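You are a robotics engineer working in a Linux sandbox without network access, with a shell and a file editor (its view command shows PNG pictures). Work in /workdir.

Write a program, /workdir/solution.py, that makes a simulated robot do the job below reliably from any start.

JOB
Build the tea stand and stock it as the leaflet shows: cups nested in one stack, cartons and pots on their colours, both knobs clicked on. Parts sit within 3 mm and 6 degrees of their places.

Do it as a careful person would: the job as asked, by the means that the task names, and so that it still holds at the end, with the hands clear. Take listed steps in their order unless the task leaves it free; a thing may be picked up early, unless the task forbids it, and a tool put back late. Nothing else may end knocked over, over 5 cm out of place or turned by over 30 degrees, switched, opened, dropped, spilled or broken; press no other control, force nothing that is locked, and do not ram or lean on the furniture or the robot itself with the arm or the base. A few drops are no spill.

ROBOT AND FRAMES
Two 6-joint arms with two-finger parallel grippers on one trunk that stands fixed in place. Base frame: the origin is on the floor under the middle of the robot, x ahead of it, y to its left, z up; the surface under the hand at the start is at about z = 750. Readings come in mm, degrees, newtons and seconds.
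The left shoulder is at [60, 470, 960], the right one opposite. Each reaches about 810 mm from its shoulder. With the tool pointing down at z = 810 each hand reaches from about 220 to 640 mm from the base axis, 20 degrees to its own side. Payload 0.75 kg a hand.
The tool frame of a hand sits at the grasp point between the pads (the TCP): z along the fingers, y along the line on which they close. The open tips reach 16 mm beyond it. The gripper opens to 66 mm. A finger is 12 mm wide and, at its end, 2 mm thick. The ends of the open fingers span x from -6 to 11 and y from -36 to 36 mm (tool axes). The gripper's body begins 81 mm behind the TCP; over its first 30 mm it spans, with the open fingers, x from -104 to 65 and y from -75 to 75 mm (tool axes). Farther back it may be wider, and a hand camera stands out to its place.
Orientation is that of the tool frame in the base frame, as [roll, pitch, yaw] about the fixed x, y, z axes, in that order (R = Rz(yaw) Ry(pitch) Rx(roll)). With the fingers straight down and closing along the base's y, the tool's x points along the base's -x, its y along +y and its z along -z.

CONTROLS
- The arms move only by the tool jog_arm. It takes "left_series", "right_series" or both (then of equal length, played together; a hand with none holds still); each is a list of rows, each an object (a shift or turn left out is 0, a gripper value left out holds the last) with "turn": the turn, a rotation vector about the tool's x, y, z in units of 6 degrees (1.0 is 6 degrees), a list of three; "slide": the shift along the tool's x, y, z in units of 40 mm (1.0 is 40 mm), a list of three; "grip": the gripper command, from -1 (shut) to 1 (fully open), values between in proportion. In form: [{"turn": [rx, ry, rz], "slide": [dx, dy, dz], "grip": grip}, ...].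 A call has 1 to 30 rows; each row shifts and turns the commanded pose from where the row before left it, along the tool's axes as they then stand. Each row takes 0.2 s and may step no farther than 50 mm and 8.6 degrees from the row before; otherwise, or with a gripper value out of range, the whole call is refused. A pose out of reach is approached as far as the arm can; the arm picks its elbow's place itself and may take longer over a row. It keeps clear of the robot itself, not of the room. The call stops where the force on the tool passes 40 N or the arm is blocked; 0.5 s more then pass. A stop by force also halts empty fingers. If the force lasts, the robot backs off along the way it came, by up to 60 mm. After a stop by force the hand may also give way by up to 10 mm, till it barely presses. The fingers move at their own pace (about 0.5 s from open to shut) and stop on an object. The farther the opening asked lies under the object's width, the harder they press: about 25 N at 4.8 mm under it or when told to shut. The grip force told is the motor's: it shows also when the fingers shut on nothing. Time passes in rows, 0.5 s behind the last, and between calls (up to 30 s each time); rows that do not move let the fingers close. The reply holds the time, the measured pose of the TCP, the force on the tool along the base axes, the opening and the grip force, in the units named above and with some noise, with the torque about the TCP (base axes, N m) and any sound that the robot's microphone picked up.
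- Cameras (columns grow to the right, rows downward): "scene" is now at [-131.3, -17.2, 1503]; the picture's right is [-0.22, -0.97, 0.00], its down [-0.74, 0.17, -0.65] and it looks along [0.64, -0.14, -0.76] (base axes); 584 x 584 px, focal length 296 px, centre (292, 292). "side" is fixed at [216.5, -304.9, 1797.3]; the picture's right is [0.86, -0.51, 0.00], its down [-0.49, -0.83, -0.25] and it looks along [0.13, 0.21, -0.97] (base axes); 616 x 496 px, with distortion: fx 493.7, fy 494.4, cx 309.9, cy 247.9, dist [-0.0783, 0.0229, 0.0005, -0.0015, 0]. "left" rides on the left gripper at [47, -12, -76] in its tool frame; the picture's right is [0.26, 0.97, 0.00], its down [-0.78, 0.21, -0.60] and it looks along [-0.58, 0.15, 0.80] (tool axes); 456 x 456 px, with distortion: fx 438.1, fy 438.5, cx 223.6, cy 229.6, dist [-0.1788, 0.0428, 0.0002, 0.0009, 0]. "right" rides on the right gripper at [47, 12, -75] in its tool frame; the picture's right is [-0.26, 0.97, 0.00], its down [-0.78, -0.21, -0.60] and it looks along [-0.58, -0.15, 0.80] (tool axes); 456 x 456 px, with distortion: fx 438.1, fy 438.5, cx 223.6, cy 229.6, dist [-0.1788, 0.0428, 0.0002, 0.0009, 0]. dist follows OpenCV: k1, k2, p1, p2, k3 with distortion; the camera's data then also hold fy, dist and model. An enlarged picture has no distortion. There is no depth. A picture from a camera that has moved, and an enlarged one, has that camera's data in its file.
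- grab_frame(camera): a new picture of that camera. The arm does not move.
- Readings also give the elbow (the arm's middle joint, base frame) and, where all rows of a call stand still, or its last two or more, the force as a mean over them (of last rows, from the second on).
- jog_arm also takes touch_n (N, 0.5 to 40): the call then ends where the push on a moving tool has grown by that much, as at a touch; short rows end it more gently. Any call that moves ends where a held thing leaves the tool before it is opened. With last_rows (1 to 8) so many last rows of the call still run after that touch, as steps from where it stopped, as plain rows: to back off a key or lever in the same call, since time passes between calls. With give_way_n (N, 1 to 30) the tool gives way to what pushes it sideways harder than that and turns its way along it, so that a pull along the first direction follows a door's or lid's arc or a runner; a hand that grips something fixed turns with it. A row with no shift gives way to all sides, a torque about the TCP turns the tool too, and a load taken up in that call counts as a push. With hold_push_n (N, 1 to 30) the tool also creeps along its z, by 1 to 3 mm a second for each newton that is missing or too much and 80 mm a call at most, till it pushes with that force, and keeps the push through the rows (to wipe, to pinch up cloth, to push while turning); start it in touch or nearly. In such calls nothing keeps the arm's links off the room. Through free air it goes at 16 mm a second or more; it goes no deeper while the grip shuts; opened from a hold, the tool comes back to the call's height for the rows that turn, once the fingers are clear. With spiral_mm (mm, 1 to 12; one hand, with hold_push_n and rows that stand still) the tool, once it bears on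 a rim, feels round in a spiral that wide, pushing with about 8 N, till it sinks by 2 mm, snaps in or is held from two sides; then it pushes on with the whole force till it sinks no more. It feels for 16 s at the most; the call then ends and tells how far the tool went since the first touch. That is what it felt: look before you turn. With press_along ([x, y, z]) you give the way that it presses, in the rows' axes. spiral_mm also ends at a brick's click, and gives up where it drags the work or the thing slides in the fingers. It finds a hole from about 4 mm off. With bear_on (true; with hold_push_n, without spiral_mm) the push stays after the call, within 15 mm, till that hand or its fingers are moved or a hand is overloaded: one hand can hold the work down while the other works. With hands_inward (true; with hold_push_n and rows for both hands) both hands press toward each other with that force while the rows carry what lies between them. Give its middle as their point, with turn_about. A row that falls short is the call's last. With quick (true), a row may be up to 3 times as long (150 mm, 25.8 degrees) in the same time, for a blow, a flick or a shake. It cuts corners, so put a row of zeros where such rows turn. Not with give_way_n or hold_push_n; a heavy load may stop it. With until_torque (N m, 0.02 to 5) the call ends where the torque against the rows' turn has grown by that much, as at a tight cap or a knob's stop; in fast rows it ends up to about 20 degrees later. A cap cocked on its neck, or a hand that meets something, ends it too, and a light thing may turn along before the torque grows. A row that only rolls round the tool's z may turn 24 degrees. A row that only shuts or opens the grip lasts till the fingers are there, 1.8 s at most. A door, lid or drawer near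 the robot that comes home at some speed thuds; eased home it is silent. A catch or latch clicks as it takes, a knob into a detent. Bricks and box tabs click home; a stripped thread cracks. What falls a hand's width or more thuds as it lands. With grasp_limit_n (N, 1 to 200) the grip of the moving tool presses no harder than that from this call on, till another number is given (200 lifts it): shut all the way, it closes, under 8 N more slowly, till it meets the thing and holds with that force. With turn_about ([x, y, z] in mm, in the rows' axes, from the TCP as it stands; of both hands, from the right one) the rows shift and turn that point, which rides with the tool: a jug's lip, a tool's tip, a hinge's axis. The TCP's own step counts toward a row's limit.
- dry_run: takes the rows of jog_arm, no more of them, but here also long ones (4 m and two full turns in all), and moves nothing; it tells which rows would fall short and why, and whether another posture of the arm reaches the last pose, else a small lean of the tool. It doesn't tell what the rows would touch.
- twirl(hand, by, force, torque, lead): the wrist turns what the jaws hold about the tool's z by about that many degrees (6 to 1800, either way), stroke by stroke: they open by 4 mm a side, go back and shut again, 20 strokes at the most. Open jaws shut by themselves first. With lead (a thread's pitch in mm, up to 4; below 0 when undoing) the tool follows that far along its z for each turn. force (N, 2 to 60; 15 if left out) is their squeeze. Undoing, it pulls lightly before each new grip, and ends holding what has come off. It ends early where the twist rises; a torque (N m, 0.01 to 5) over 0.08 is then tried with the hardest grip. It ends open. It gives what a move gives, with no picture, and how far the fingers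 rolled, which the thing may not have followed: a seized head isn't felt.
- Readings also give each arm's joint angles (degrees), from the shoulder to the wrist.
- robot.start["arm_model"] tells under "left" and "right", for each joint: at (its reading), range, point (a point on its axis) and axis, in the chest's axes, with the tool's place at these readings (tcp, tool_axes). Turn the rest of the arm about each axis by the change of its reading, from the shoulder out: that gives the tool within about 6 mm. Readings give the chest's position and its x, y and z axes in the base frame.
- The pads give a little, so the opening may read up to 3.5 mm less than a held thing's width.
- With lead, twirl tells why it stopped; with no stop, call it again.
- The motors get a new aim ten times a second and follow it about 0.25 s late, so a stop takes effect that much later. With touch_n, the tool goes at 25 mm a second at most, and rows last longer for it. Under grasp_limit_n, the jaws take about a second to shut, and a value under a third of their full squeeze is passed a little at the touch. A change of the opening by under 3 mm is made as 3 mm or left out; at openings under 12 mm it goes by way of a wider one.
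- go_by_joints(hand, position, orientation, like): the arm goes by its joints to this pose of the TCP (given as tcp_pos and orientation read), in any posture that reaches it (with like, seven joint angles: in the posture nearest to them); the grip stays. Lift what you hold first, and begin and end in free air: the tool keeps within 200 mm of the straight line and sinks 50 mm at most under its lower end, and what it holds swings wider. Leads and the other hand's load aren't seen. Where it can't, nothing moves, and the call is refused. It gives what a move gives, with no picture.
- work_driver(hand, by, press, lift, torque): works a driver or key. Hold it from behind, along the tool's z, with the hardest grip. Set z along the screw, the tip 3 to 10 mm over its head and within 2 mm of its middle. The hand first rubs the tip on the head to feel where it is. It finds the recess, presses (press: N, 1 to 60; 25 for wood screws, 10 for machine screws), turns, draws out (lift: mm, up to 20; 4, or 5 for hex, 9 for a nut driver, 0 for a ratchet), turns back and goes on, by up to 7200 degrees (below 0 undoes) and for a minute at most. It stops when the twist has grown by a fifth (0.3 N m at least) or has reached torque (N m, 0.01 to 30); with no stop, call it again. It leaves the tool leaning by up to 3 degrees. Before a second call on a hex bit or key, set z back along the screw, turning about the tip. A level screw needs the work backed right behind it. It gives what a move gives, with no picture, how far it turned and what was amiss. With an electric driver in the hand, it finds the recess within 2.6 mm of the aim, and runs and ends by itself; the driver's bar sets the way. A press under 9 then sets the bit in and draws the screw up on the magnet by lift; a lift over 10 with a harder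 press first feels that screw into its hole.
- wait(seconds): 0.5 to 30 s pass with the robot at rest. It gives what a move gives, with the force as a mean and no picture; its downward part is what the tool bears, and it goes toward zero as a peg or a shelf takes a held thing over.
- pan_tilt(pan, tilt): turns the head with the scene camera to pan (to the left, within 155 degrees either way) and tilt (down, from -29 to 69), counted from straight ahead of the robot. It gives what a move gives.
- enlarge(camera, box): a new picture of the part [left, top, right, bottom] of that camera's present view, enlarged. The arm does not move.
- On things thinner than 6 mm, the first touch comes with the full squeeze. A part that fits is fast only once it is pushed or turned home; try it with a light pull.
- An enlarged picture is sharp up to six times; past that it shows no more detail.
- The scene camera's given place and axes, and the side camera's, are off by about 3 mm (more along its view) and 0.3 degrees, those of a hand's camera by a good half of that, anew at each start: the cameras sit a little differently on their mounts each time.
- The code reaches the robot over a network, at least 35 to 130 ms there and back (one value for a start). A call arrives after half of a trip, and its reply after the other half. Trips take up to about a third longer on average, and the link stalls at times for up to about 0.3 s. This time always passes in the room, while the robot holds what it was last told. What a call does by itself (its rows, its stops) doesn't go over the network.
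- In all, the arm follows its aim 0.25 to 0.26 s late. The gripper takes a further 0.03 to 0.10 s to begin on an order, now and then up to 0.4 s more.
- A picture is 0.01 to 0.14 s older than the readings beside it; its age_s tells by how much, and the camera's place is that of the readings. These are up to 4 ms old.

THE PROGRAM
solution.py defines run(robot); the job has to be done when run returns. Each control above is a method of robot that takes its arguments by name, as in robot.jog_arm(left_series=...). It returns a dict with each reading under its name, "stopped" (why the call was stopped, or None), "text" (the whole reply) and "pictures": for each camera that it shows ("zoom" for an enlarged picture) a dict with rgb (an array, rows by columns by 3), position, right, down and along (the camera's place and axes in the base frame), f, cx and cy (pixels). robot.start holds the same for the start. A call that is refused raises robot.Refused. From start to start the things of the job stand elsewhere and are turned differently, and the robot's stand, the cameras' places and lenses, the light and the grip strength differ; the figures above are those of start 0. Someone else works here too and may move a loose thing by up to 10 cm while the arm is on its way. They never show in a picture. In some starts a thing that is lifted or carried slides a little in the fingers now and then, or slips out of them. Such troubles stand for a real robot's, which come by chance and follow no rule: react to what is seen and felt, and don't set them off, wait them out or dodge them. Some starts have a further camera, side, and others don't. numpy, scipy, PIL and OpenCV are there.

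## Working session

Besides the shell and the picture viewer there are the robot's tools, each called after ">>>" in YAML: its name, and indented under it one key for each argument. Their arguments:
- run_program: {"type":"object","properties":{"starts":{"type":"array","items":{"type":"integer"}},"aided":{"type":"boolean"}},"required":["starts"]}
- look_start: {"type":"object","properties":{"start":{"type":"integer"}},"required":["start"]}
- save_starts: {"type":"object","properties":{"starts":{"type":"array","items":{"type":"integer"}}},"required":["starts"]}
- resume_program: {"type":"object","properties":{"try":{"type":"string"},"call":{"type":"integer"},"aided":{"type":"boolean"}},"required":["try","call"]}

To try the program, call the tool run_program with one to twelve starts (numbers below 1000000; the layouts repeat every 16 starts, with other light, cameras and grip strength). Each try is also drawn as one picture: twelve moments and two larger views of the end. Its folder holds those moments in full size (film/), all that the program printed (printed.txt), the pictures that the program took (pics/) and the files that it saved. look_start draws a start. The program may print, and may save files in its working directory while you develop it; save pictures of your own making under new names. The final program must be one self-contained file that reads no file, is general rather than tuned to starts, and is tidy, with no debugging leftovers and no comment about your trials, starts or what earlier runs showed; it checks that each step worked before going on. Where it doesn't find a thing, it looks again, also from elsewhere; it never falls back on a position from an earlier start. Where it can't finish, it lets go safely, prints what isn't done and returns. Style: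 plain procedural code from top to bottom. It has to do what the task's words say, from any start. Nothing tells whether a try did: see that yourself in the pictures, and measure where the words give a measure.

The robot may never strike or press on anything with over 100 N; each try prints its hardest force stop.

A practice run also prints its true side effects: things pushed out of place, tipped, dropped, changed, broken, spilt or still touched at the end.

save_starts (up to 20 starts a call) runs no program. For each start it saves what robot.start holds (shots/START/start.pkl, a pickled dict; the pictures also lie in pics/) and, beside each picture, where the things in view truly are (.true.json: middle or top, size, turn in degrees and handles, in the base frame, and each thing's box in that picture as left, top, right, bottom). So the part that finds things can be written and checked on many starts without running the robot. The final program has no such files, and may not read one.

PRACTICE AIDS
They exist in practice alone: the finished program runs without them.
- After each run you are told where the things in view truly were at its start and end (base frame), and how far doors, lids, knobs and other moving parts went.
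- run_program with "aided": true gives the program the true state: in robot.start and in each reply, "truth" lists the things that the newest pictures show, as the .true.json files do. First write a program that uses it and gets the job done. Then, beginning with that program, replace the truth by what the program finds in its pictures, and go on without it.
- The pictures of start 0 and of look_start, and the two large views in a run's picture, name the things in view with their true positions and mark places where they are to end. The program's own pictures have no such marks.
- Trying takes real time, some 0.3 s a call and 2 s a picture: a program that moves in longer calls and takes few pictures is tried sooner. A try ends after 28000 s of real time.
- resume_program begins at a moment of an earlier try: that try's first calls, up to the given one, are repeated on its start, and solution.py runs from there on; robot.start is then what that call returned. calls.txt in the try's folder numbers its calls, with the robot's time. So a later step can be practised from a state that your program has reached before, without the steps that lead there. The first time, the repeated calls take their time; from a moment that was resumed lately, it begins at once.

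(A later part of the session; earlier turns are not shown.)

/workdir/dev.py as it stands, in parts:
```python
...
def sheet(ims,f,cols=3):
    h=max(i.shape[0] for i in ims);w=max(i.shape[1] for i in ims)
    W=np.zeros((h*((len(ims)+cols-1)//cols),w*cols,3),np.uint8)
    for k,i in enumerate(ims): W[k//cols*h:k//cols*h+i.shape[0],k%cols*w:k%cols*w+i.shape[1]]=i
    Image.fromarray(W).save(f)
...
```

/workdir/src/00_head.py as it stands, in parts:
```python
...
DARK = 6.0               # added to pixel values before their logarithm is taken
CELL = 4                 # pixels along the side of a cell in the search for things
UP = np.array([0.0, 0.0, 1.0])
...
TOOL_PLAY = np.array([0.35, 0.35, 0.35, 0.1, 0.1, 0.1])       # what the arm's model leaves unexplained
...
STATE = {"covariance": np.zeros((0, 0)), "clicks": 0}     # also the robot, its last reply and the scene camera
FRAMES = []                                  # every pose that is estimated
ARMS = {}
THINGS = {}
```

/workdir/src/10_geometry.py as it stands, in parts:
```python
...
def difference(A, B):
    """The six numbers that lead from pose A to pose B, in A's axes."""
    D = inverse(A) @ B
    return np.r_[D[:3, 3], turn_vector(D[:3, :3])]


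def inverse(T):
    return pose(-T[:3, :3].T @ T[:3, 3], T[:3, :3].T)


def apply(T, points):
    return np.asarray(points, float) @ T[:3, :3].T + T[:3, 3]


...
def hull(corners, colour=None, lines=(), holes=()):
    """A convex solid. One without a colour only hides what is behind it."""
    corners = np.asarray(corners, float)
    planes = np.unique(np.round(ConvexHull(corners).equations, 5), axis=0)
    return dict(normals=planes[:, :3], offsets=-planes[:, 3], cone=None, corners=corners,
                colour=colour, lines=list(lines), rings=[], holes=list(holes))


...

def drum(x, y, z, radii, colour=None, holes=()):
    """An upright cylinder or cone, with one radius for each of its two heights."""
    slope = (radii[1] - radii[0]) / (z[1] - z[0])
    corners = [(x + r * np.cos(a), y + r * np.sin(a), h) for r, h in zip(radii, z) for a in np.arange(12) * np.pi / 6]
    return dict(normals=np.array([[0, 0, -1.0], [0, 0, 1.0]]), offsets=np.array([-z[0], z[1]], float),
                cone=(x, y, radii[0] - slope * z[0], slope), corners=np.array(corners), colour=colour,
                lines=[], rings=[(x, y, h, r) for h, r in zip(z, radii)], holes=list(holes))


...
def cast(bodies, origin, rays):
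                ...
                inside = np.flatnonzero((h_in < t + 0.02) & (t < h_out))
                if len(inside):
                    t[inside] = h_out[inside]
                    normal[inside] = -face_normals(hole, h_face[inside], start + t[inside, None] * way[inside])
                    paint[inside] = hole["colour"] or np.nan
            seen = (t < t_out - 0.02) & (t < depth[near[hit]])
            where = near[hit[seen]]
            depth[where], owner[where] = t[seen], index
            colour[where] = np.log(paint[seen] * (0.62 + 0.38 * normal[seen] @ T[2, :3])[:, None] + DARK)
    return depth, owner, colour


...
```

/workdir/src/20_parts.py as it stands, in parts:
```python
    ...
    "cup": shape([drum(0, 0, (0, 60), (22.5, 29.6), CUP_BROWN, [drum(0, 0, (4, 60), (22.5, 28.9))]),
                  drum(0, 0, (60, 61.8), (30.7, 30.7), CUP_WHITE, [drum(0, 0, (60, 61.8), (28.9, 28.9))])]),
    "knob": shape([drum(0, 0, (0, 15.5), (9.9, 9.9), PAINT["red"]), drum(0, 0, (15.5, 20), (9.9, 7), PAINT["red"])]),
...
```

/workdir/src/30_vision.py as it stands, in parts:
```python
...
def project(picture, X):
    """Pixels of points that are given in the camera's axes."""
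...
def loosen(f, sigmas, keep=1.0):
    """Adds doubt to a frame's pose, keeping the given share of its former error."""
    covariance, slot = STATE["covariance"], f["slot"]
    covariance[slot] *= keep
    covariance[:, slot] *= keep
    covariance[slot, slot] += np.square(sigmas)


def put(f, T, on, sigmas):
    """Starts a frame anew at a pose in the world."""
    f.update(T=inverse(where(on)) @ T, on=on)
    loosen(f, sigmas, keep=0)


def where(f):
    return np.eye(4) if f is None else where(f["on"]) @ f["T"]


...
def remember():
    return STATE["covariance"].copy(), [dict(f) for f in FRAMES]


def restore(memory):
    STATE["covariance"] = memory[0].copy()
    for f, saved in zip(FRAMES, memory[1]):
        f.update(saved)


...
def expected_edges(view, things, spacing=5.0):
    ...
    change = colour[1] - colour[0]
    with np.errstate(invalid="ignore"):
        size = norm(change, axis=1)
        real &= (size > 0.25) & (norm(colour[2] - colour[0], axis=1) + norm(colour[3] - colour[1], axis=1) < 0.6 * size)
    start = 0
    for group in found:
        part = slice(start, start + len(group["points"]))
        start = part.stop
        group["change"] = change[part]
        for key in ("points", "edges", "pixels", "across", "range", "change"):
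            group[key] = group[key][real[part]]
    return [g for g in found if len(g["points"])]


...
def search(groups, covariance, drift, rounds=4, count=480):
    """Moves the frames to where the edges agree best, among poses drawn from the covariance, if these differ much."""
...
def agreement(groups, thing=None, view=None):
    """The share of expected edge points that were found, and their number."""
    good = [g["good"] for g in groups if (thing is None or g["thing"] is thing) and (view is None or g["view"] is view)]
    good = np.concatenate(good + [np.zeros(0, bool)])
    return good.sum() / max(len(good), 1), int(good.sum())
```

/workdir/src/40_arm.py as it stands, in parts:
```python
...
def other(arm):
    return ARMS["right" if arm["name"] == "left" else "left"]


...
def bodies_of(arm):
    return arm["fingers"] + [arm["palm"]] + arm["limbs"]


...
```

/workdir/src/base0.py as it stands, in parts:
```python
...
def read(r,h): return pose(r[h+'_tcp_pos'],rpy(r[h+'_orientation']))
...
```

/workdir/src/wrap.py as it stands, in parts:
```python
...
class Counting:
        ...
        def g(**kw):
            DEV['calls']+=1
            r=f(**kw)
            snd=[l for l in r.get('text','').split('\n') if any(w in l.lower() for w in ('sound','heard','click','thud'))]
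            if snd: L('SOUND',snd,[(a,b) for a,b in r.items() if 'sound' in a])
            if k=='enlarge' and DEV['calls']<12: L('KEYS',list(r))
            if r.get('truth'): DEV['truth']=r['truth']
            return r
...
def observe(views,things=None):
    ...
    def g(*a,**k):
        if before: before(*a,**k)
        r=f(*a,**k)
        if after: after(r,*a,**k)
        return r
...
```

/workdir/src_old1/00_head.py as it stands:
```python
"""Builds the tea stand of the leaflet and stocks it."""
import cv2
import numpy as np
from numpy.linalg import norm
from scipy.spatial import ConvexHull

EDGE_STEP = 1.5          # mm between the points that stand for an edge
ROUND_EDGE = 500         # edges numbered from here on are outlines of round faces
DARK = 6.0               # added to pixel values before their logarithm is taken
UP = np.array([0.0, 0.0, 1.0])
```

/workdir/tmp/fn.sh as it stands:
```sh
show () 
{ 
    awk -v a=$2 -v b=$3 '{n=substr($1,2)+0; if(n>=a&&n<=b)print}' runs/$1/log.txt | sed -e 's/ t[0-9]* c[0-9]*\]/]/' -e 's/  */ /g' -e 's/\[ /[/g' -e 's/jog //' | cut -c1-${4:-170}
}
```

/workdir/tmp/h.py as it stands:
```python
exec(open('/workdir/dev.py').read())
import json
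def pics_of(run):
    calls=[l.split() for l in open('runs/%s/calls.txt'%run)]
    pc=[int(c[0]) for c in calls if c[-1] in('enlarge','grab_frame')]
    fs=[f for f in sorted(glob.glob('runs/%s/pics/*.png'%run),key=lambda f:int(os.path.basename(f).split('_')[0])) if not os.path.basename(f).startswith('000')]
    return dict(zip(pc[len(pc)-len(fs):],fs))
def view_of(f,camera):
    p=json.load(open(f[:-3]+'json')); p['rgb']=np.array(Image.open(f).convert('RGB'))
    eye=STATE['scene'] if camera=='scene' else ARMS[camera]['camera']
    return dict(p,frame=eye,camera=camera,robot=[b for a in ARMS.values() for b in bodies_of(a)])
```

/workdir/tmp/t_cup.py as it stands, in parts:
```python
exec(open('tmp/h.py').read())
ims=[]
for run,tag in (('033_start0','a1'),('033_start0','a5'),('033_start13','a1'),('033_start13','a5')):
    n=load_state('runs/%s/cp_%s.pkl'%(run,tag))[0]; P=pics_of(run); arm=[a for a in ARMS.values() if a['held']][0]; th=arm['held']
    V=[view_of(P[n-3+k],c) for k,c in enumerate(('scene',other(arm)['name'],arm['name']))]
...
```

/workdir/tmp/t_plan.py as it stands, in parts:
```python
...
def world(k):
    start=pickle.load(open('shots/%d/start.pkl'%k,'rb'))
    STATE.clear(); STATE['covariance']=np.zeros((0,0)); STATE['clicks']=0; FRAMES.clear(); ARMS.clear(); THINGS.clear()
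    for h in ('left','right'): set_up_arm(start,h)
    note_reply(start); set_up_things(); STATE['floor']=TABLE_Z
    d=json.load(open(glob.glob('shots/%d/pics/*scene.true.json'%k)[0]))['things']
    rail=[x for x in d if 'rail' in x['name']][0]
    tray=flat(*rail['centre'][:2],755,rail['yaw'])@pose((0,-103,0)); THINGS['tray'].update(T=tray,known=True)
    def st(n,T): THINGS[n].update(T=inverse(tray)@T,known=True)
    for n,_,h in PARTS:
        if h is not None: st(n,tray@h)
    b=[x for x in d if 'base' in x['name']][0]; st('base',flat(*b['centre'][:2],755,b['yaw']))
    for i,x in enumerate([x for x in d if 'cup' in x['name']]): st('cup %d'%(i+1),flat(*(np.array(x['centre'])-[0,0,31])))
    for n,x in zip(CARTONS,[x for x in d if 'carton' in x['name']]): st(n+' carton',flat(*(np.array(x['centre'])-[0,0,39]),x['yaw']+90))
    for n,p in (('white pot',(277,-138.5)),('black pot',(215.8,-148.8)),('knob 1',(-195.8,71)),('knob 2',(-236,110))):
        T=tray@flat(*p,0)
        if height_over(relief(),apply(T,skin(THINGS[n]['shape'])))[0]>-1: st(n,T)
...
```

View /workdir/tmp/a.png

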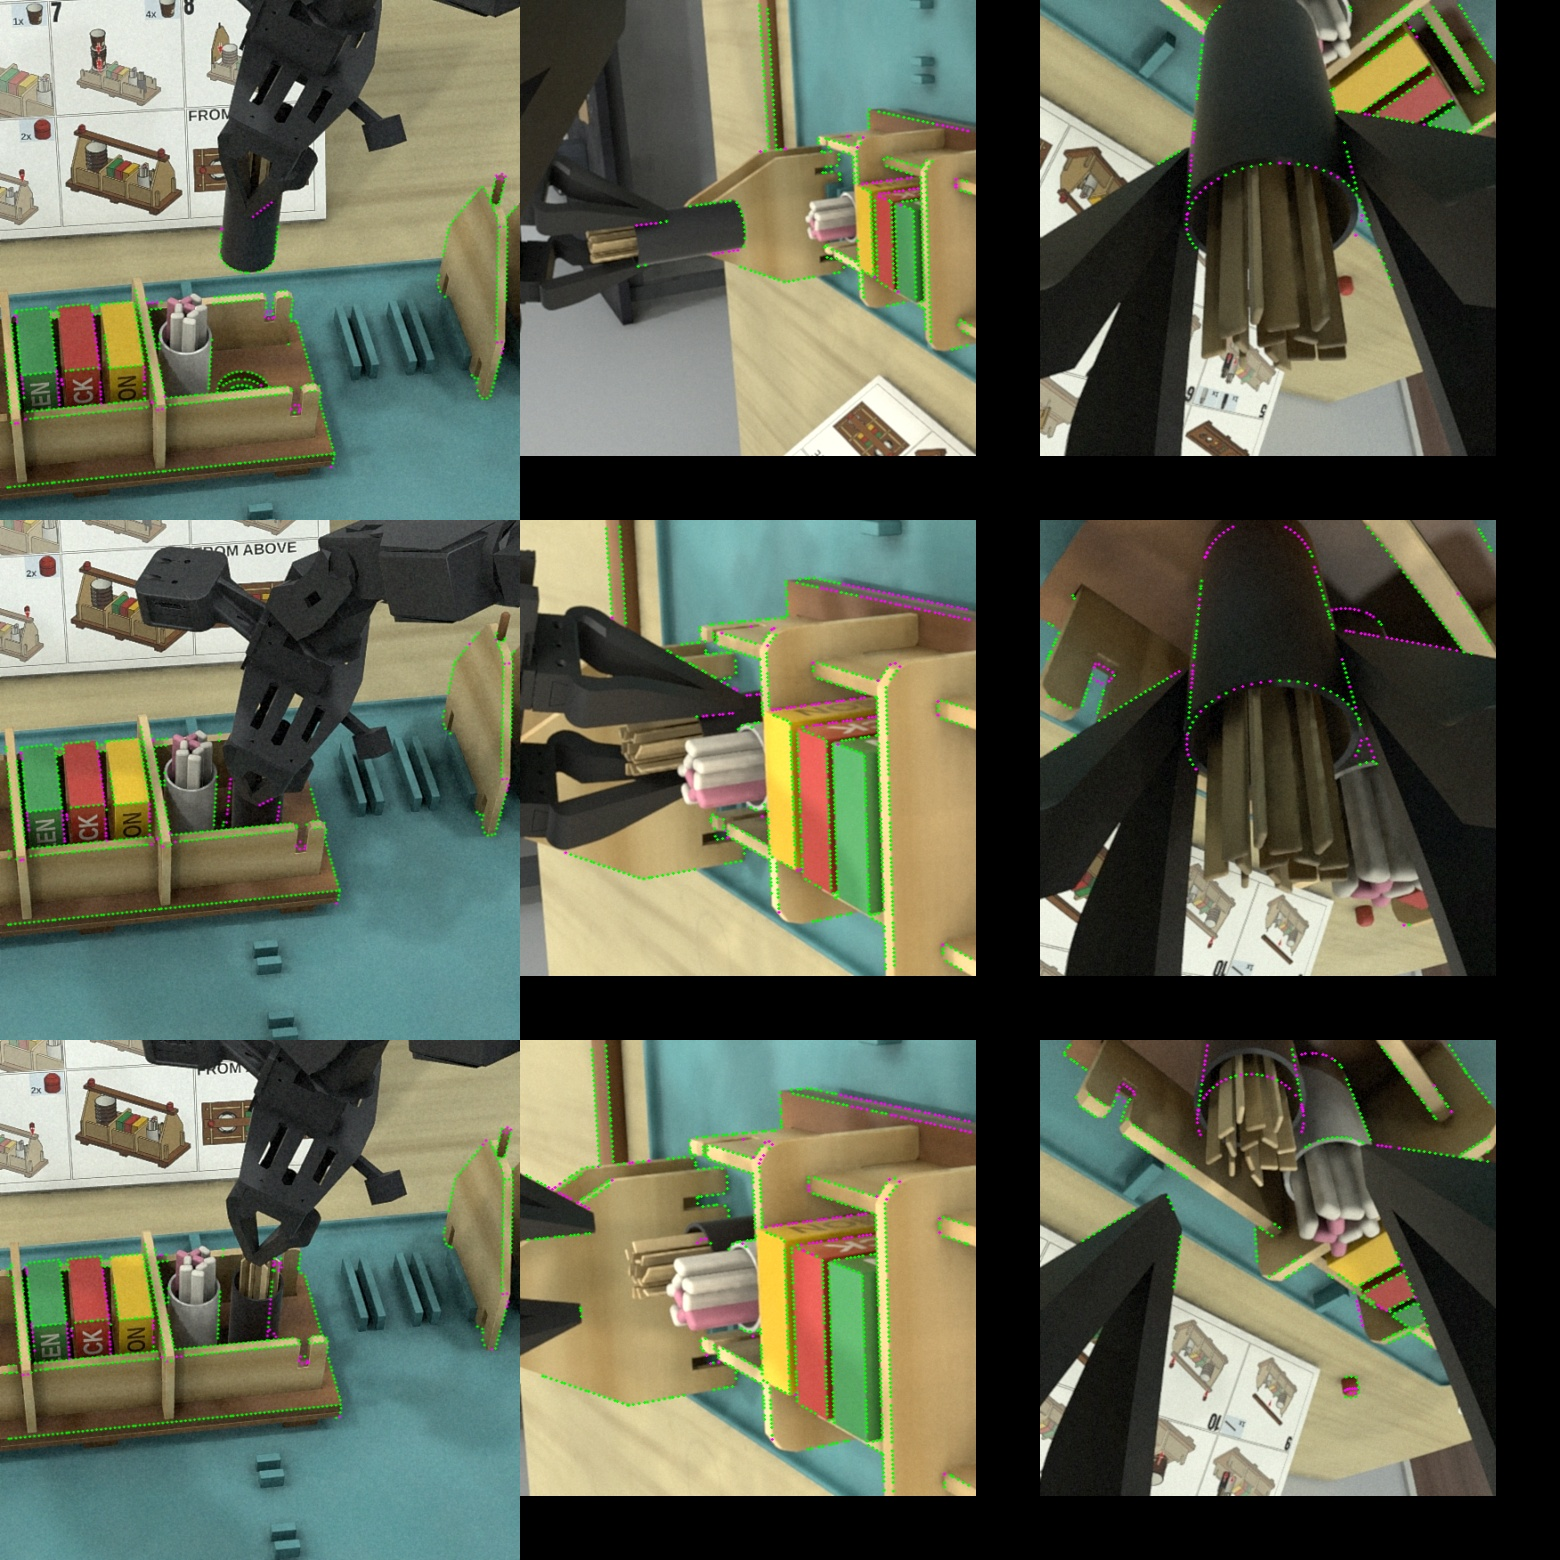

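```bash
cd /workdir; df -h . | tail -1; du -sh runs; . tmp/fn.sh; show 032_start6 470 560 170 | grep -vE "^\[[0-9]+\] r [0-9] d" ; show 032_start6 491 515 170 | grep -E "^\[[0-9]+\] r [0-9] d"; python -c "
import cv2,numpy as np,re
ks=[int(m) for m in re.findall(r'\[(?:476|477|478|479|490|510)\D[^\n]*look (\d+)',open('runs/032_start6/log.txt').read())]
print(ks)
ims=[cv2.imread('runs/032_start6/v%03d.jpg'%k) for k in (ks[0],ks[2])]
cv2.imwrite('tmp/a.png',np.vstack(ims))"
```

```text
/dev/vda        252G  3.7G   78G   5% /
2.2G	runs
[470] PICK red carton True 53.6
[472] r 26 d [76.9 315.2 38.8] mv [81.2 312.7 47. ] off [1.5 -2. -0.1] w 53.6 F [-16 -13 -6] [-2.08 2.22 166.84 0.36 -0.3 0.19]
[476] look 56 s0.90 l0.85 r0.92 corr 0.7 slip [0.2 0.9 -0.3 1.2 -0.5 -0.1] 0.75[29, 76, 65] at [-0.96 1.67 93.32 1.62 -1.65 -0.58] 
[481] lower 81.0 True [1.1 -0.19 79.93 -0.2 -0.04 0.08]
[487] lower 17.0 True [0.47 -0.37 17.01 -0.11 0.43 0.13]
[490] look 57 s0.89 l0.83 r0.84 corr 0.3 slip [0. 0.1 0.1 0.1 -0.1 0. ] 0.65[10, 48, 65] at [0.43 -0.37 17.33 0.02 0.28 0.14] 
[490] SEEK [0.17 -0.01 16.93 0.15 0.66 0.37]
[490] look 58 s0.89 l0.82 r0.85 corr 0.3 slip [0.2 -0.2 0.2 -0.2 -0.3 -0.2] 0.64[10, 48, 58] at [0.3 -0.35 17.32 0.03 0.36 0.23] 
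[494] lower 10.5 True [0.16 0.15 9.84 0.22 0.26 -0.02]
[498] lower 5.5 False [-0.33 -1.08 7.77 -0.08 0.36 -0.15]
[506] RUB False [0.05 0.15 8.18 0.84 0.87 0.21]
[506] ENTER (0, 0) [0.05 0.15 8.18 0.84 0.87 0.21]
[510] look 59 s0.90 l0.82 r0.75 corr 0.3 slip [-0.2 -0.6 0. -0.4 0.2 -0.1] 0.58[8, 64, 42] at [0.35 1.73 7.59 0.91 1. 0.23] 
[510] SEEK [0.37 2.05 6.94 0.8 1.1 0.16]
[510] look 60 s0.89 l0.83 r0.74 corr 0.3 slip [0.4 0.1 0.5 0.1 0.2 0.2] 0.59[6, 74, 38] at [1.01 1.81 7.51 0.9 1.27 0.42] 
[515] look 61 s0.57 l0.49 r0.46 corr 1.8 slip [0.1 -0.2 0. -0.1 -0. 0. ] 0.54[6, 57, 35] at [2.17 8.43 16.47 2.11 0.51 0.5 ] base [-1.7 -1.2 -0.1 0.1 -0.1 0.3] POOR [('ba
[515] SEEK [3.2 8.81 16.12 2.09 0.39 0.11]
[515] look 62 s0.57 l0.49 r0.46 corr 1.9 slip [0.6 0.1 0.1 0.1 -0.2 -0.1] 0.55[6, 55, 40] at [2.4 8.79 16.3 2.09 0.17 -0.24] base [-1.7 -1.2 -0.1 0.1 -0.1 0.3] POOR [('ba
[518] lower 10.5 True [0.41 -0.41 10.66 0.78 0.02 -0.64]
[522] lower 5.5 False [-1.67 -1.76 7.78 0.39 0.39 -0.09]
[530] RUB False [1.1 0.11 7.66 1.09 0.1 0.23]
[530] ENTER (0, 0) [1.1 0.11 7.66 1.09 0.1 0.23]
[534] look 63 s0.88 l0.85 r0.78 corr 0.3 slip [0.5 -1.8 0.8 -0.3 0.1 0. ] 0.67[7, 77, 45] at [1.54 -4.25 8.68 0.99 0.19 0.21] base [2.3 -0.3 0. -0. 0. 0.1] 
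[539] look 64 s0.90 l0.83 r0.73 corr 0.3 slip [0.1 0.1 -0.1 0.1 -0. 0. ] 0.46[7, 58, 15] at [2.33 -2.41 16.87 1.45 0.16 0.53] POOR [('red carton', (0.46), 173)]
[539] SEEK [1.88 -1.27 16.5 1.6 0.46 1.29]
[539] look 65 s0.90 l0.83 r0.74 corr 0.3 slip [0.5 -1.7 0.8 0. -0.2 -0.3] 0.56[9, 57, 34] at [2.4 -2.78 17.17 1.62 0.25 1.04] 
[544] lower 10.5 True [-0.1 0.87 8.65 2.12 0.5 -0.16]
[547] lower 5.5 True [1.5 0.38 6.06 2.2 0.03 -0.17]
[551] lower -1.0 False [-0.09 -0.54 0.68 1.7 0.23 -0.42]
[551] ENTER (0, 0.7) [-0.09 -0.54 0.68 1.7 0.23 -0.42]
[555] look 66 s0.87 l0.86 r0.75 corr 0.2 slip [-0.8 1.3 -0.7 -0.3 0.2 -0. ] 0.59[11, 74, 30] at [-0.63 0.46 0.02 1.4 0.42 -0.5 ] 
[555] SEEK [-0.5 0.54 0.26 1.38 0.43 -0.44]
[555] look 67 s0.86 l0.86 r0.78 corr 0.2 slip [-0.3 -0.4 0. 0. 0.1 0.1] 0.66[7, 74, 51] at [-0.57 -0.04 0.21 1.34 0.48 -0.4 ] 
[555] SEAT True
[555] release [-0.57 -0.04 0.21 1.34 0.48 -0.4 ]
[491] r 1 d [0.2 -0.2 -3.1] mv [0.1 0. -2.8] off [1.9 2.2 4.8] w 53.6 F [1 1 4] [0.01 -0.24 14.53 0.13 0.53 0.35]
[492] r 1 d [0. -0.1 -1.8] mv [-0.3 -0.7 -3.2] off [1.6 1.7 3.4] w 53.6 F [-5 -4 2] [0.57 0.7 11.33 0.33 0.34 0.44]
[493] r 1 d [0.5 0.5 -1.3] mv [0.4 -0.1 -1. ] off [1.5 1.1 3.7] w 53.6 F [-2 -4 3] [0.26 0.79 10.33 0.32 0.25 0.08]
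[494] r 1 d [0.1 0.4 -0. ] mv [0.1 0.5 -0.5] off [1.5 1.2 3.2] w 53.6 F [-3 -2 2] [0.16 0.15 9.84 0.22 0.26 -0.02]
[495] r 1 d [0.1 0. -2. ] mv [0.2 0.6 -1.2] off [1.6 1.7 4. ] w 53.6 F [-1 0 4] [-0.03 -0.6 8.65 0.12 0.26 -0.11]
[496] r 1 d [-0.1 -0.4 -1.5] mv [0.3 0.3 -0.1] off [2. 2.5 5.4] w 53.6 F [2 1 4] [-0.45 -1.04 8.56 0.03 0.35 -0.15]
[497] r 1 d [-0.3 -0.6 -1.5] mv [-0.2 -0.2 -0.8] off [2.1 2.9 6. ] w 53.6 F [3 2 5] [-0.24 -0.84 7.77 0.02 0.35 -0.15]
[498] r 1 d [-0.1 -0.4 -1.5] mv [0.1 0.1 -0. ] off [2.4 3.5 7.5] w 53.6 F [4 1 6] [-0.33 -1.08 7.77 -0.08 0.36 -0.15]
[499] r 1 d [-0.3 -0.7 0.2] mv [-0.3 -0.4 -0.1] off [2.3 3.8 7.2] w 53.6 F [-8 -7 2] [0.21 -0.54 7.66 0.02 0.17 -0.07]
[500] r 1 d [0.3 -0.7 -0. ] mv [-0.1 0. 0. ] off [2. 4.5 7.2] w 53.6 F [5 4 6] [0.2 -0.54 7.67 0.02 0.26 -0.01]
[501] r 1 d [0.3 -0.7 -0. ] mv [0.1 -0. 0. ] off [1.8 5.3 7.2] w 53.6 F [0 0 6] [0.09 -0.41 7.66 0.12 0.25 -0.01]
[502] r 1 d [0.2 -0.8 0. ] mv [-0. 0. 0.] off [1.6 6. 7.2] w 53.6 F [4 5 6] [-0.02 -0.4 7.67 0.13 0.34 0.05]
[503] r 1 d [-0. -0.8 0. ] mv [-0.3 0.2 0.1] off [1.4 7. 7.3] w 53.6 F [1 1 5] [0.05 -0.33 7.77 0.33 0.52 0.17]
[504] r 1 d [0.2 -0.8 0.1] mv [-0.2 0.1 0.2] off [1. 7.9 7.5] w 53.6 F [4 5 4] [0.11 -0.16 7.97 0.53 0.61 0.13]
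[505] r 1 d [0.5 -0.6 0.1] mv [0. 0. 0.1] off [0.5 8.5 7.4] w 53.6 F [4 5 6] [0. -0.16 8.08 0.54 0.7 0.19]
[506] r 1 d [0.1 -0.8 0.1] mv [-0.3 0.1 0.1] off [0.1 9.4 7.4] w 53.6 F [9 9 5] [0.05 0.15 8.18 0.84 0.87 0.21]
[507] r 1 d [0. 0. 3.9] mv [-0.3 -1.8 -0.6] off [-0.2 7.6 2.9] w 53.6 F [2 4 1] [0.34 2.61 7.57 1.34 0.85 0.31]
[511] r 1 d [3.3 2.4 21.5] mv [-0.9 -5.2 2.2] off [-4.5 0.1 -16.4] w 53.6 F [0 1 -5] [2.73 8.96 9.66 2.39 0.58 0.68]
[512] r 1 d [0.1 -0.2 7.3] mv [-0.8 0.1 6.7] off [-5.4 0.5 -17. ] w 53.6 F [1 1 -6] [3.47 8.7 16.34 2.3 0.59 0.76]
[56, 57, 58, 59, 60]
```

View /workdir/tmp/a.png

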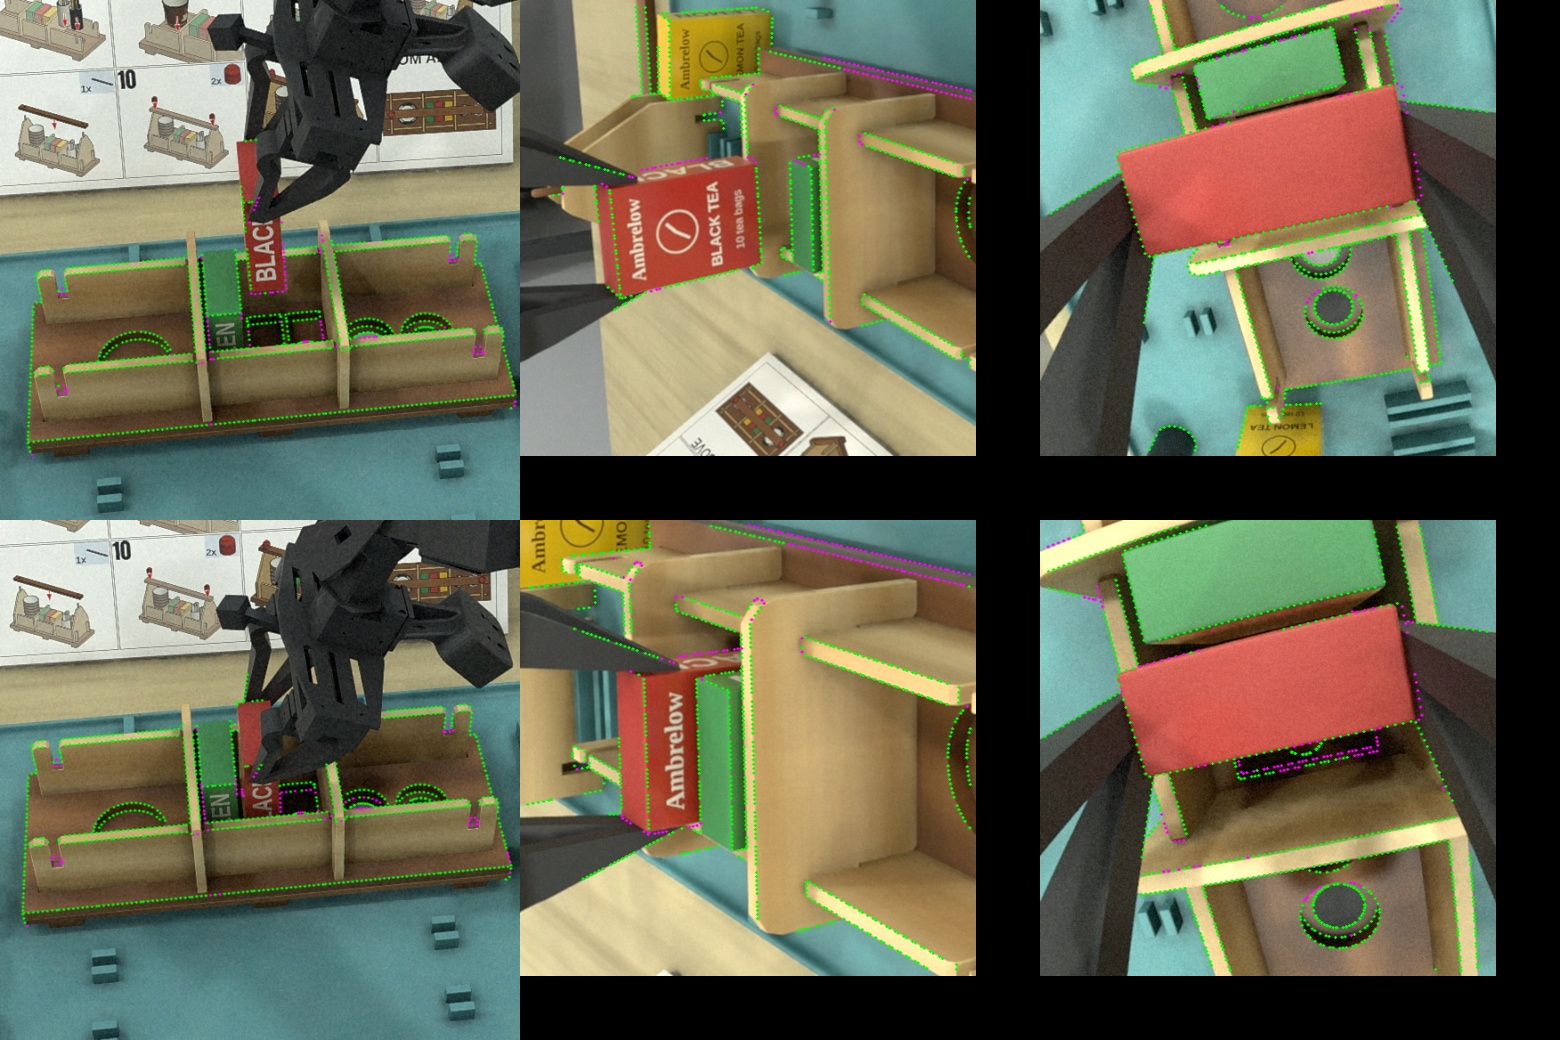

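```bash
cd /workdir; cat > tmp/stat.py <<'E'
import glob,re,sys,collections
S=collections.defaultdict(list)
for pre in sys.argv[1:]:
  for d in sorted(glob.glob('runs/%s*'%pre)):
    kind=None;cur=''
    for l in open(d+'/log.txt'):
        m=re.search(r'\] PLAN (\w+) ',l)
        if m: kind=m.group(1); kind={'green':'carton','red':'carton','yellow':'carton','white':'pot','black':'pot'}.get(kind,kind); kind='relay' if 'RELAY' in l else kind; cur=''
        if 'RUB True' in l: cur+='R'
        if 'RUB False' in l: cur+='r'
        if ' ENTER' in l: cur+='.'
        if '] SEAT' in l and kind: S[kind].append(cur+('' if 'True' in l else '!'))
for k,v in S.items(): print(k,len(v),' '.join(v))
E
python tmp/stat.py 030 031 032
```

```text
wall 17 ..... .... ...... ..........! .. ...... ! .. . . . . . . . . .
divider 14 . . . . . . . . R. . . . .. .
carton 18 ..........! . ..........! . . . . . R. R. . . . r.R. r.R. . r.r.. R.
relay 3 . . .
pot 10 . .! . . . .R. . .! . r..
cup 3 ! ! !
```

```bash
cd /workdir; ls runs/032_start6/film | tail -4; ls -la runs/032_start6/cp_09.pkl; python -c "
import cv2,numpy as np,re
ims=[cv2.imread('runs/032_start6/v%03d.jpg'%k) for k in (98,99)]
cv2.imwrite('tmp/a.png',np.vstack(ims))"
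```

```text
08_633s.png
09_741s.png
10_866s.png
11_997s.png
-rw-r--r-- 1 agent agent 4385434 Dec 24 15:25 runs/032_start6/cp_09.pkl
```

View /workdir/tmp/a.png

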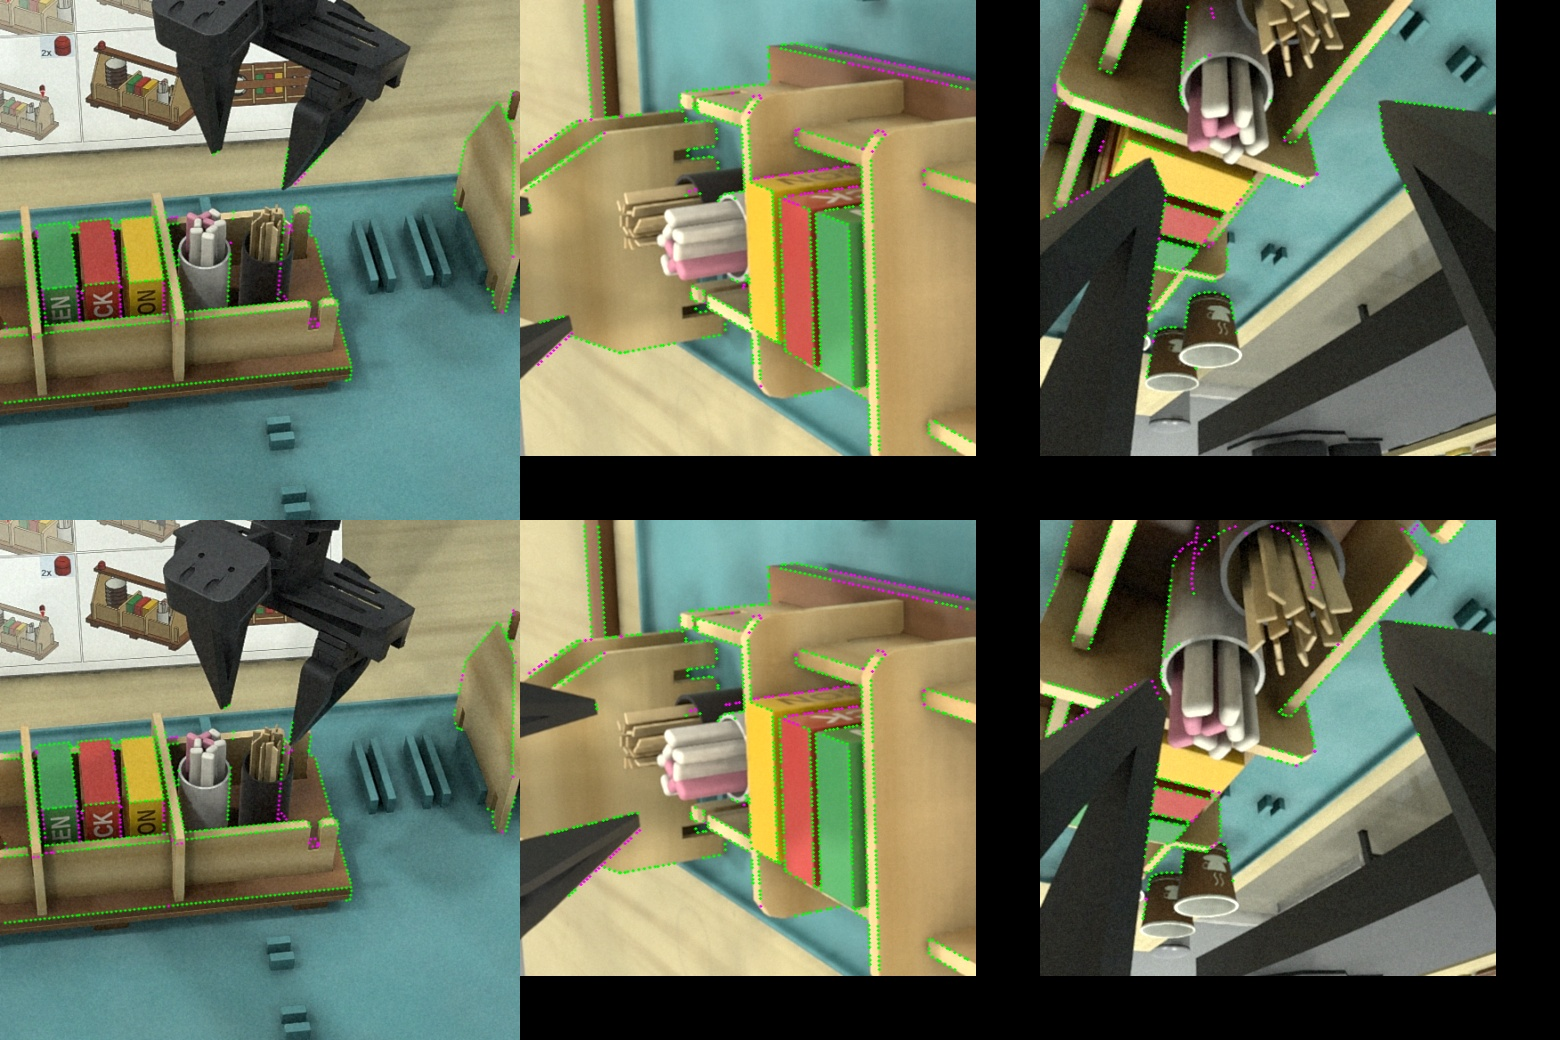

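```bash
cd /workdir; export OMP_NUM_THREADS=1 OPENBLAS_NUM_THREADS=1; python - <<'E'
def sub(f,a,b):
    s=open(f).read(); assert s.count(a)==1,(f,a,s.count(a)); open(f,'w').write(s.replace(a,b))
sub('src/30_vision.py','        group["change"] = change[part]\n','        group["change"] = change[part] - SHADE * change[part].mean(1, keepdims=True)\n')
sub('src/00_head.py','CELL = 4 ','SHADE = 0.0              # the share of a change in brightness that is put down to light and shade\nCELL = 4 ')
sub('src/10_geometry.py','corners=corners,\n                colour=colour, lines=list(lines), rings=[], holes=list(holes))','corners=corners,\n                colour=colour, shading=0.38, lines=list(lines), rings=[], holes=list(holes))')
sub('src/10_geometry.py','def drum(x, y, z, radii, colour=None, holes=()):','def drum(x, y, z, radii, colour=None, holes=(), shading=0.38):')
sub('src/10_geometry.py','corners=np.array(corners), colour=colour,\n','corners=np.array(corners), colour=colour, shading=shading,\n')
sub('src/10_geometry.py','(0.62 + 0.38 * normal[seen] @ T[2, :3])','(1 + solid["shading"] * (normal[seen] @ T[2, :3] - 1))')
sub('src/20_parts.py','[drum(0, 0, (60, 61.8), (28.9, 28.9))])]),','[drum(0, 0, (60, 61.8), (28.9, 28.9))], shading=0)]),')
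E
cat >> dev.py <<'E'
_ls2=load_state
def load_state(f):
    r=_ls2(f)
    for fr in FRAMES+[b for a in ARMS.values() for b in bodies_of(a)]:
        if 'shape' in fr:
            for s in fr['shape']['solids']: s.setdefault('shading',.38)
    return r
E
cat > tmp/t_shade.py <<'E'
exec(open('tmp/h.py').read())
res={}
for run in ('032_start0','032_start13','032_start14'):
  P=pics_of(run)
  for tag,name in (('06','red carton'),('08','white pot'),('09','black pot')):
    n=load_state('runs/%s/cp_%s.pkl'%(run,tag))[0]; th=THINGS[name]; place=[p for p in STATE['places'] if p['thing'] is th][0]
    arm=[a for a in ARMS.values() if not a['resting']][0]
    V=[view_of(P[n-3+k],c) for k,c in enumerate(('scene',other(arm)['name'],arm['name']))]
    put(th, where(place), th["on"], (1.5, 1.5, 2, 1.5, 1.5, 1)); loosen(THINGS["base"], (1, 1, 0, 0, 0, 0.3)); loosen(arm['tool'],TOOL_PLAY)
    mem=remember()
    for SHADE in (0,.4,.6,.75):
        restore(mem); G=observe(V); m=np.concatenate([g['miss'][g['good']] for g in G])
        print(run[4:],name,SHADE,'all %.3f rms %.3f'%(agreement(G)[0],m.std()),'thing %.2f'%agreement(G,th)[0],[agreement(G,th,v)[1] for v in V],difference(where(place),where(th))[:5].round(1))
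E
python tmp/t_shade.py
```

```text
start0 red carton 0 all 0.856 rms 0.356 thing 0.74 [25, 66, 90] [ 0.4  0.2 -0.2 -0.3  0.2]
start0 red carton 0.4 all 0.882 rms 0.377 thing 0.76 [25, 69, 91] [ 0.3  0.2 -0.2 -0.3  0.3]
start0 red carton 0.6 all 0.899 rms 0.380 thing 0.76 [25, 70, 91] [ 0.3  0.2 -0.2 -0.3  0.3]
start0 red carton 0.75 all 0.907 rms 0.369 thing 0.77 [25, 72, 92] [ 0.3  0.2 -0.2 -0.3  0.3]
start0 white pot 0 all 0.894 rms 0.332 thing 1.00 [20, 4, 24] [ 0.1  0.6  0.3 -0.4 -0.2]
start0 white pot 0.4 all 0.911 rms 0.347 thing 1.00 [20, 4, 24] [ 0.1  0.6  0.3 -0.4 -0.2]
start0 white pot 0.6 all 0.928 rms 0.355 thing 1.00 [20, 4, 25] [ 0.1  0.6  0.3 -0.4 -0.2]
start0 white pot 0.75 all 0.925 rms 0.359 thing 1.00 [20, 5, 25] [ 0.2  1.   0.1 -0.1 -0.3]
start0 black pot 0 all 0.871 rms 0.313 thing 0.48 [16, 9, 0] [ 0.7  0.6  0.6 -0.9 -1.1]
start0 black pot 0.4 all 0.881 rms 0.324 thing 0.47 [16, 10, 0] [ 0.8  0.7  0.5 -0.7 -1.1]
start0 black pot 0.6 all 0.891 rms 0.330 thing 0.48 [15, 11, 0] [ 0.6  1.   0.4 -0.1 -0.5]
start0 black pot 0.75 all 0.891 rms 0.329 thing 0.53 [18, 9, 3] [0.4 1.3 0.2 0.3 0.1]
start13 red carton 0 all 0.826 rms 0.423 thing 0.74 [14, 68, 77] [ 0.6  0.4 -0.2  0.6 -0.3]
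start13 red carton 0.4 all 0.843 rms 0.432 thing 0.76 [14, 69, 77] [ 0.7  0.4 -0.2  0.6 -0.3]
start13 red carton 0.6 all 0.862 rms 0.423 thing 0.79 [13, 71, 84] [ 0.6  0.4 -0.1  0.6 -0.3]
start13 red carton 0.75 all 0.862 rms 0.416 thing 0.72 [18, 74, 58] [ 0.9 -0.3  0.1  0.4 -0.5]
start13 white pot 0 all 0.838 rms 0.316 thing 1.00 [11, 4, 17] [ 1.  -0.8 -0.1 -0.2 -0.2]
start13 white pot 0.4 all 0.849 rms 0.330 thing 1.00 [11, 4, 17] [ 1.  -0.8 -0.1 -0.2 -0.1]
start13 white pot 0.6 all 0.864 rms 0.345 thing 1.00 [11, 4, 17] [ 1.  -0.8 -0.1 -0.2 -0.2]
start13 white pot 0.75 all 0.876 rms 0.349 thing 1.00 [11, 4, 17] [ 1.  -0.8 -0.1 -0.2 -0.1]
start13 black pot 0 all 0.788 rms 0.308 thing 0.45 [12, 15, 6] [-0.2 -1.8 -0.6 -0.1  0.1]
start13 black pot 0.4 all 0.803 rms 0.319 thing 0.49 [12, 15, 6] [-0.2 -1.8 -0.6 -0.1  0.1]
start13 black pot 0.6 all 0.827 rms 0.344 thing 0.49 [12, 15, 6] [-0.2 -1.8 -0.6 -0.   0.1]
start13 black pot 0.75 all 0.830 rms 0.335 thing 0.51 [14, 15, 6] [-0.2 -1.7 -0.6 -0.   0.1]
start14 red carton 0 all 0.874 rms 0.343 thing 0.75 [14, 67, 99] [-1.2 -1.  -0.2 -0.3  0.3]
start14 red carton 0.4 all 0.887 rms 0.346 thing 0.74 [14, 68, 96] [-1.1 -0.9 -0.2 -0.2  0.3]
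start14 red carton 0.6 all 0.907 rms 0.360 thing 0.78 [14, 70, 104] [-1.2 -1.  -0.2 -0.3  0.3]
start14 red carton 0.75 all 0.917 rms 0.348 thing 0.82 [14, 70, 113] [-1.3 -1.1 -0.1 -0.3  0.2]
start14 white pot 0 all 0.900 rms 0.271 thing 1.00 [11, 3, 36] [ 1.1 -0.4  0.2  0.3 -0.3]
start14 white pot 0.4 all 0.911 rms 0.286 thing 1.00 [11, 3, 36] [ 1.1 -0.4  0.2  0.3 -0.3]
start14 white pot 0.6 all 0.925 rms 0.298 thing 1.00 [11, 3, 36] [ 1.1 -0.4  0.2  0.3 -0.3]
start14 white pot 0.75 all 0.924 rms 0.316 thing 1.00 [11, 3, 37] [ 1.1 -0.5  0.2  0.3 -0.3]
start14 black pot 0 all 0.859 rms 0.282 thing 0.45 [13, 10, 9] [-1.6 -1.4 -0.5 -0.4  0. ]
start14 black pot 0.4 all 0.875 rms 0.305 thing 0.42 [12, 8, 7] [-1.8 -0.5 -2.   0.8  0.2]
start14 black pot 0.6 all 0.906 rms 0.307 thing 0.42 [12, 3, 0] [-1.6 -1.6 -0.3  1.5  0.6]
start14 black pot 0.75 all 0.891 rms 0.308 thing 0.51 [14, 10, 11] [-1.6 -1.2 -0.5 -0.3  0. ]
```

```bash
cd /workdir; export OMP_NUM_THREADS=1 OPENBLAS_NUM_THREADS=1; sed -i 's/^SHADE = 0.0 /SHADE = 0.65/' src/00_head.py; cat > tmp/t_pot.py <<'E'
exec(open('tmp/h.py').read())
ims=[]
for run in ('032_start0','032_start13','032_start14'):
    P=pics_of(run); tag,name='09','black pot'
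    n=load_state('runs/%s/cp_%s.pkl'%(run,tag))[0]; th=THINGS[name]; place=[p for p in STATE['places'] if p['thing'] is th][0]
    arm=[a for a in ARMS.values() if not a['resting']][0]
    V=[view_of(P[n-3+k],c) for k,c in enumerate(('scene',other(arm)['name'],arm['name']))]
    put(th, where(place), th["on"], (1.5, 1.5, 2, 1.5, 1.5, 1)); loosen(THINGS["base"], (1, 1, 0, 0, 0, 0.3)); loosen(arm['tool'],TOOL_PLAY)
    G=observe(V); print(run,agreement(G,th),[agreement(G,th,v) for v in V],difference(where(place),where(th))[:5].round(1))
    for v in V:
        X=apply(inverse(where(v['frame']))@where(th),[(0,0,70)]); c=project(v,X)[0]; h=42*v['f']/X[0,2]
        M=np.array([[200/h,0,200-c[0]*200/h+100/h-.5],[0,200/h,200-c[1]*200/h+100/h-.5]])
        im=cv2.warpAffine((255*np.clip(v['rgb']/150,0,1)**.7).astype(np.uint8),M,(400,400),flags=cv2.INTER_CUBIC)
        for g in G:
            if g['view'] is v and g['thing'] is th:
                for p,ok in zip(g['pixels'],g['good']): cv2.circle(im,tuple(np.round(((p-c)*200/h+200)).astype(int).tolist()),1,(0,255,0) if ok else (255,0,255),-1)
        ims.append(im)
sheet(ims,'tmp/a.png')
E
python tmp/t_pot.py
```

```text
032_start0 (np.float64(0.6363636363636364), 35) [(np.float64(0.5), 18), (np.float64(0.9090909090909091), 10), (np.float64(0.875), 7)] [0.2 1.4 0.2 0.4 0.4]
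032_start13 (np.float64(0.4925373134328358), 33) [(np.float64(0.5), 12), (np.float64(1.0), 15), (np.float64(0.21428571428571427), 6)] [-0.2 -1.8 -0.6 -0.   0.1]
032_start14 (np.float64(0.4861111111111111), 35) [(np.float64(0.5833333333333334), 14), (np.float64(1.0), 11), (np.float64(0.2702702702702703), 10)] [-1.6 -1.2 -0.6 -0.2  0. ]
```

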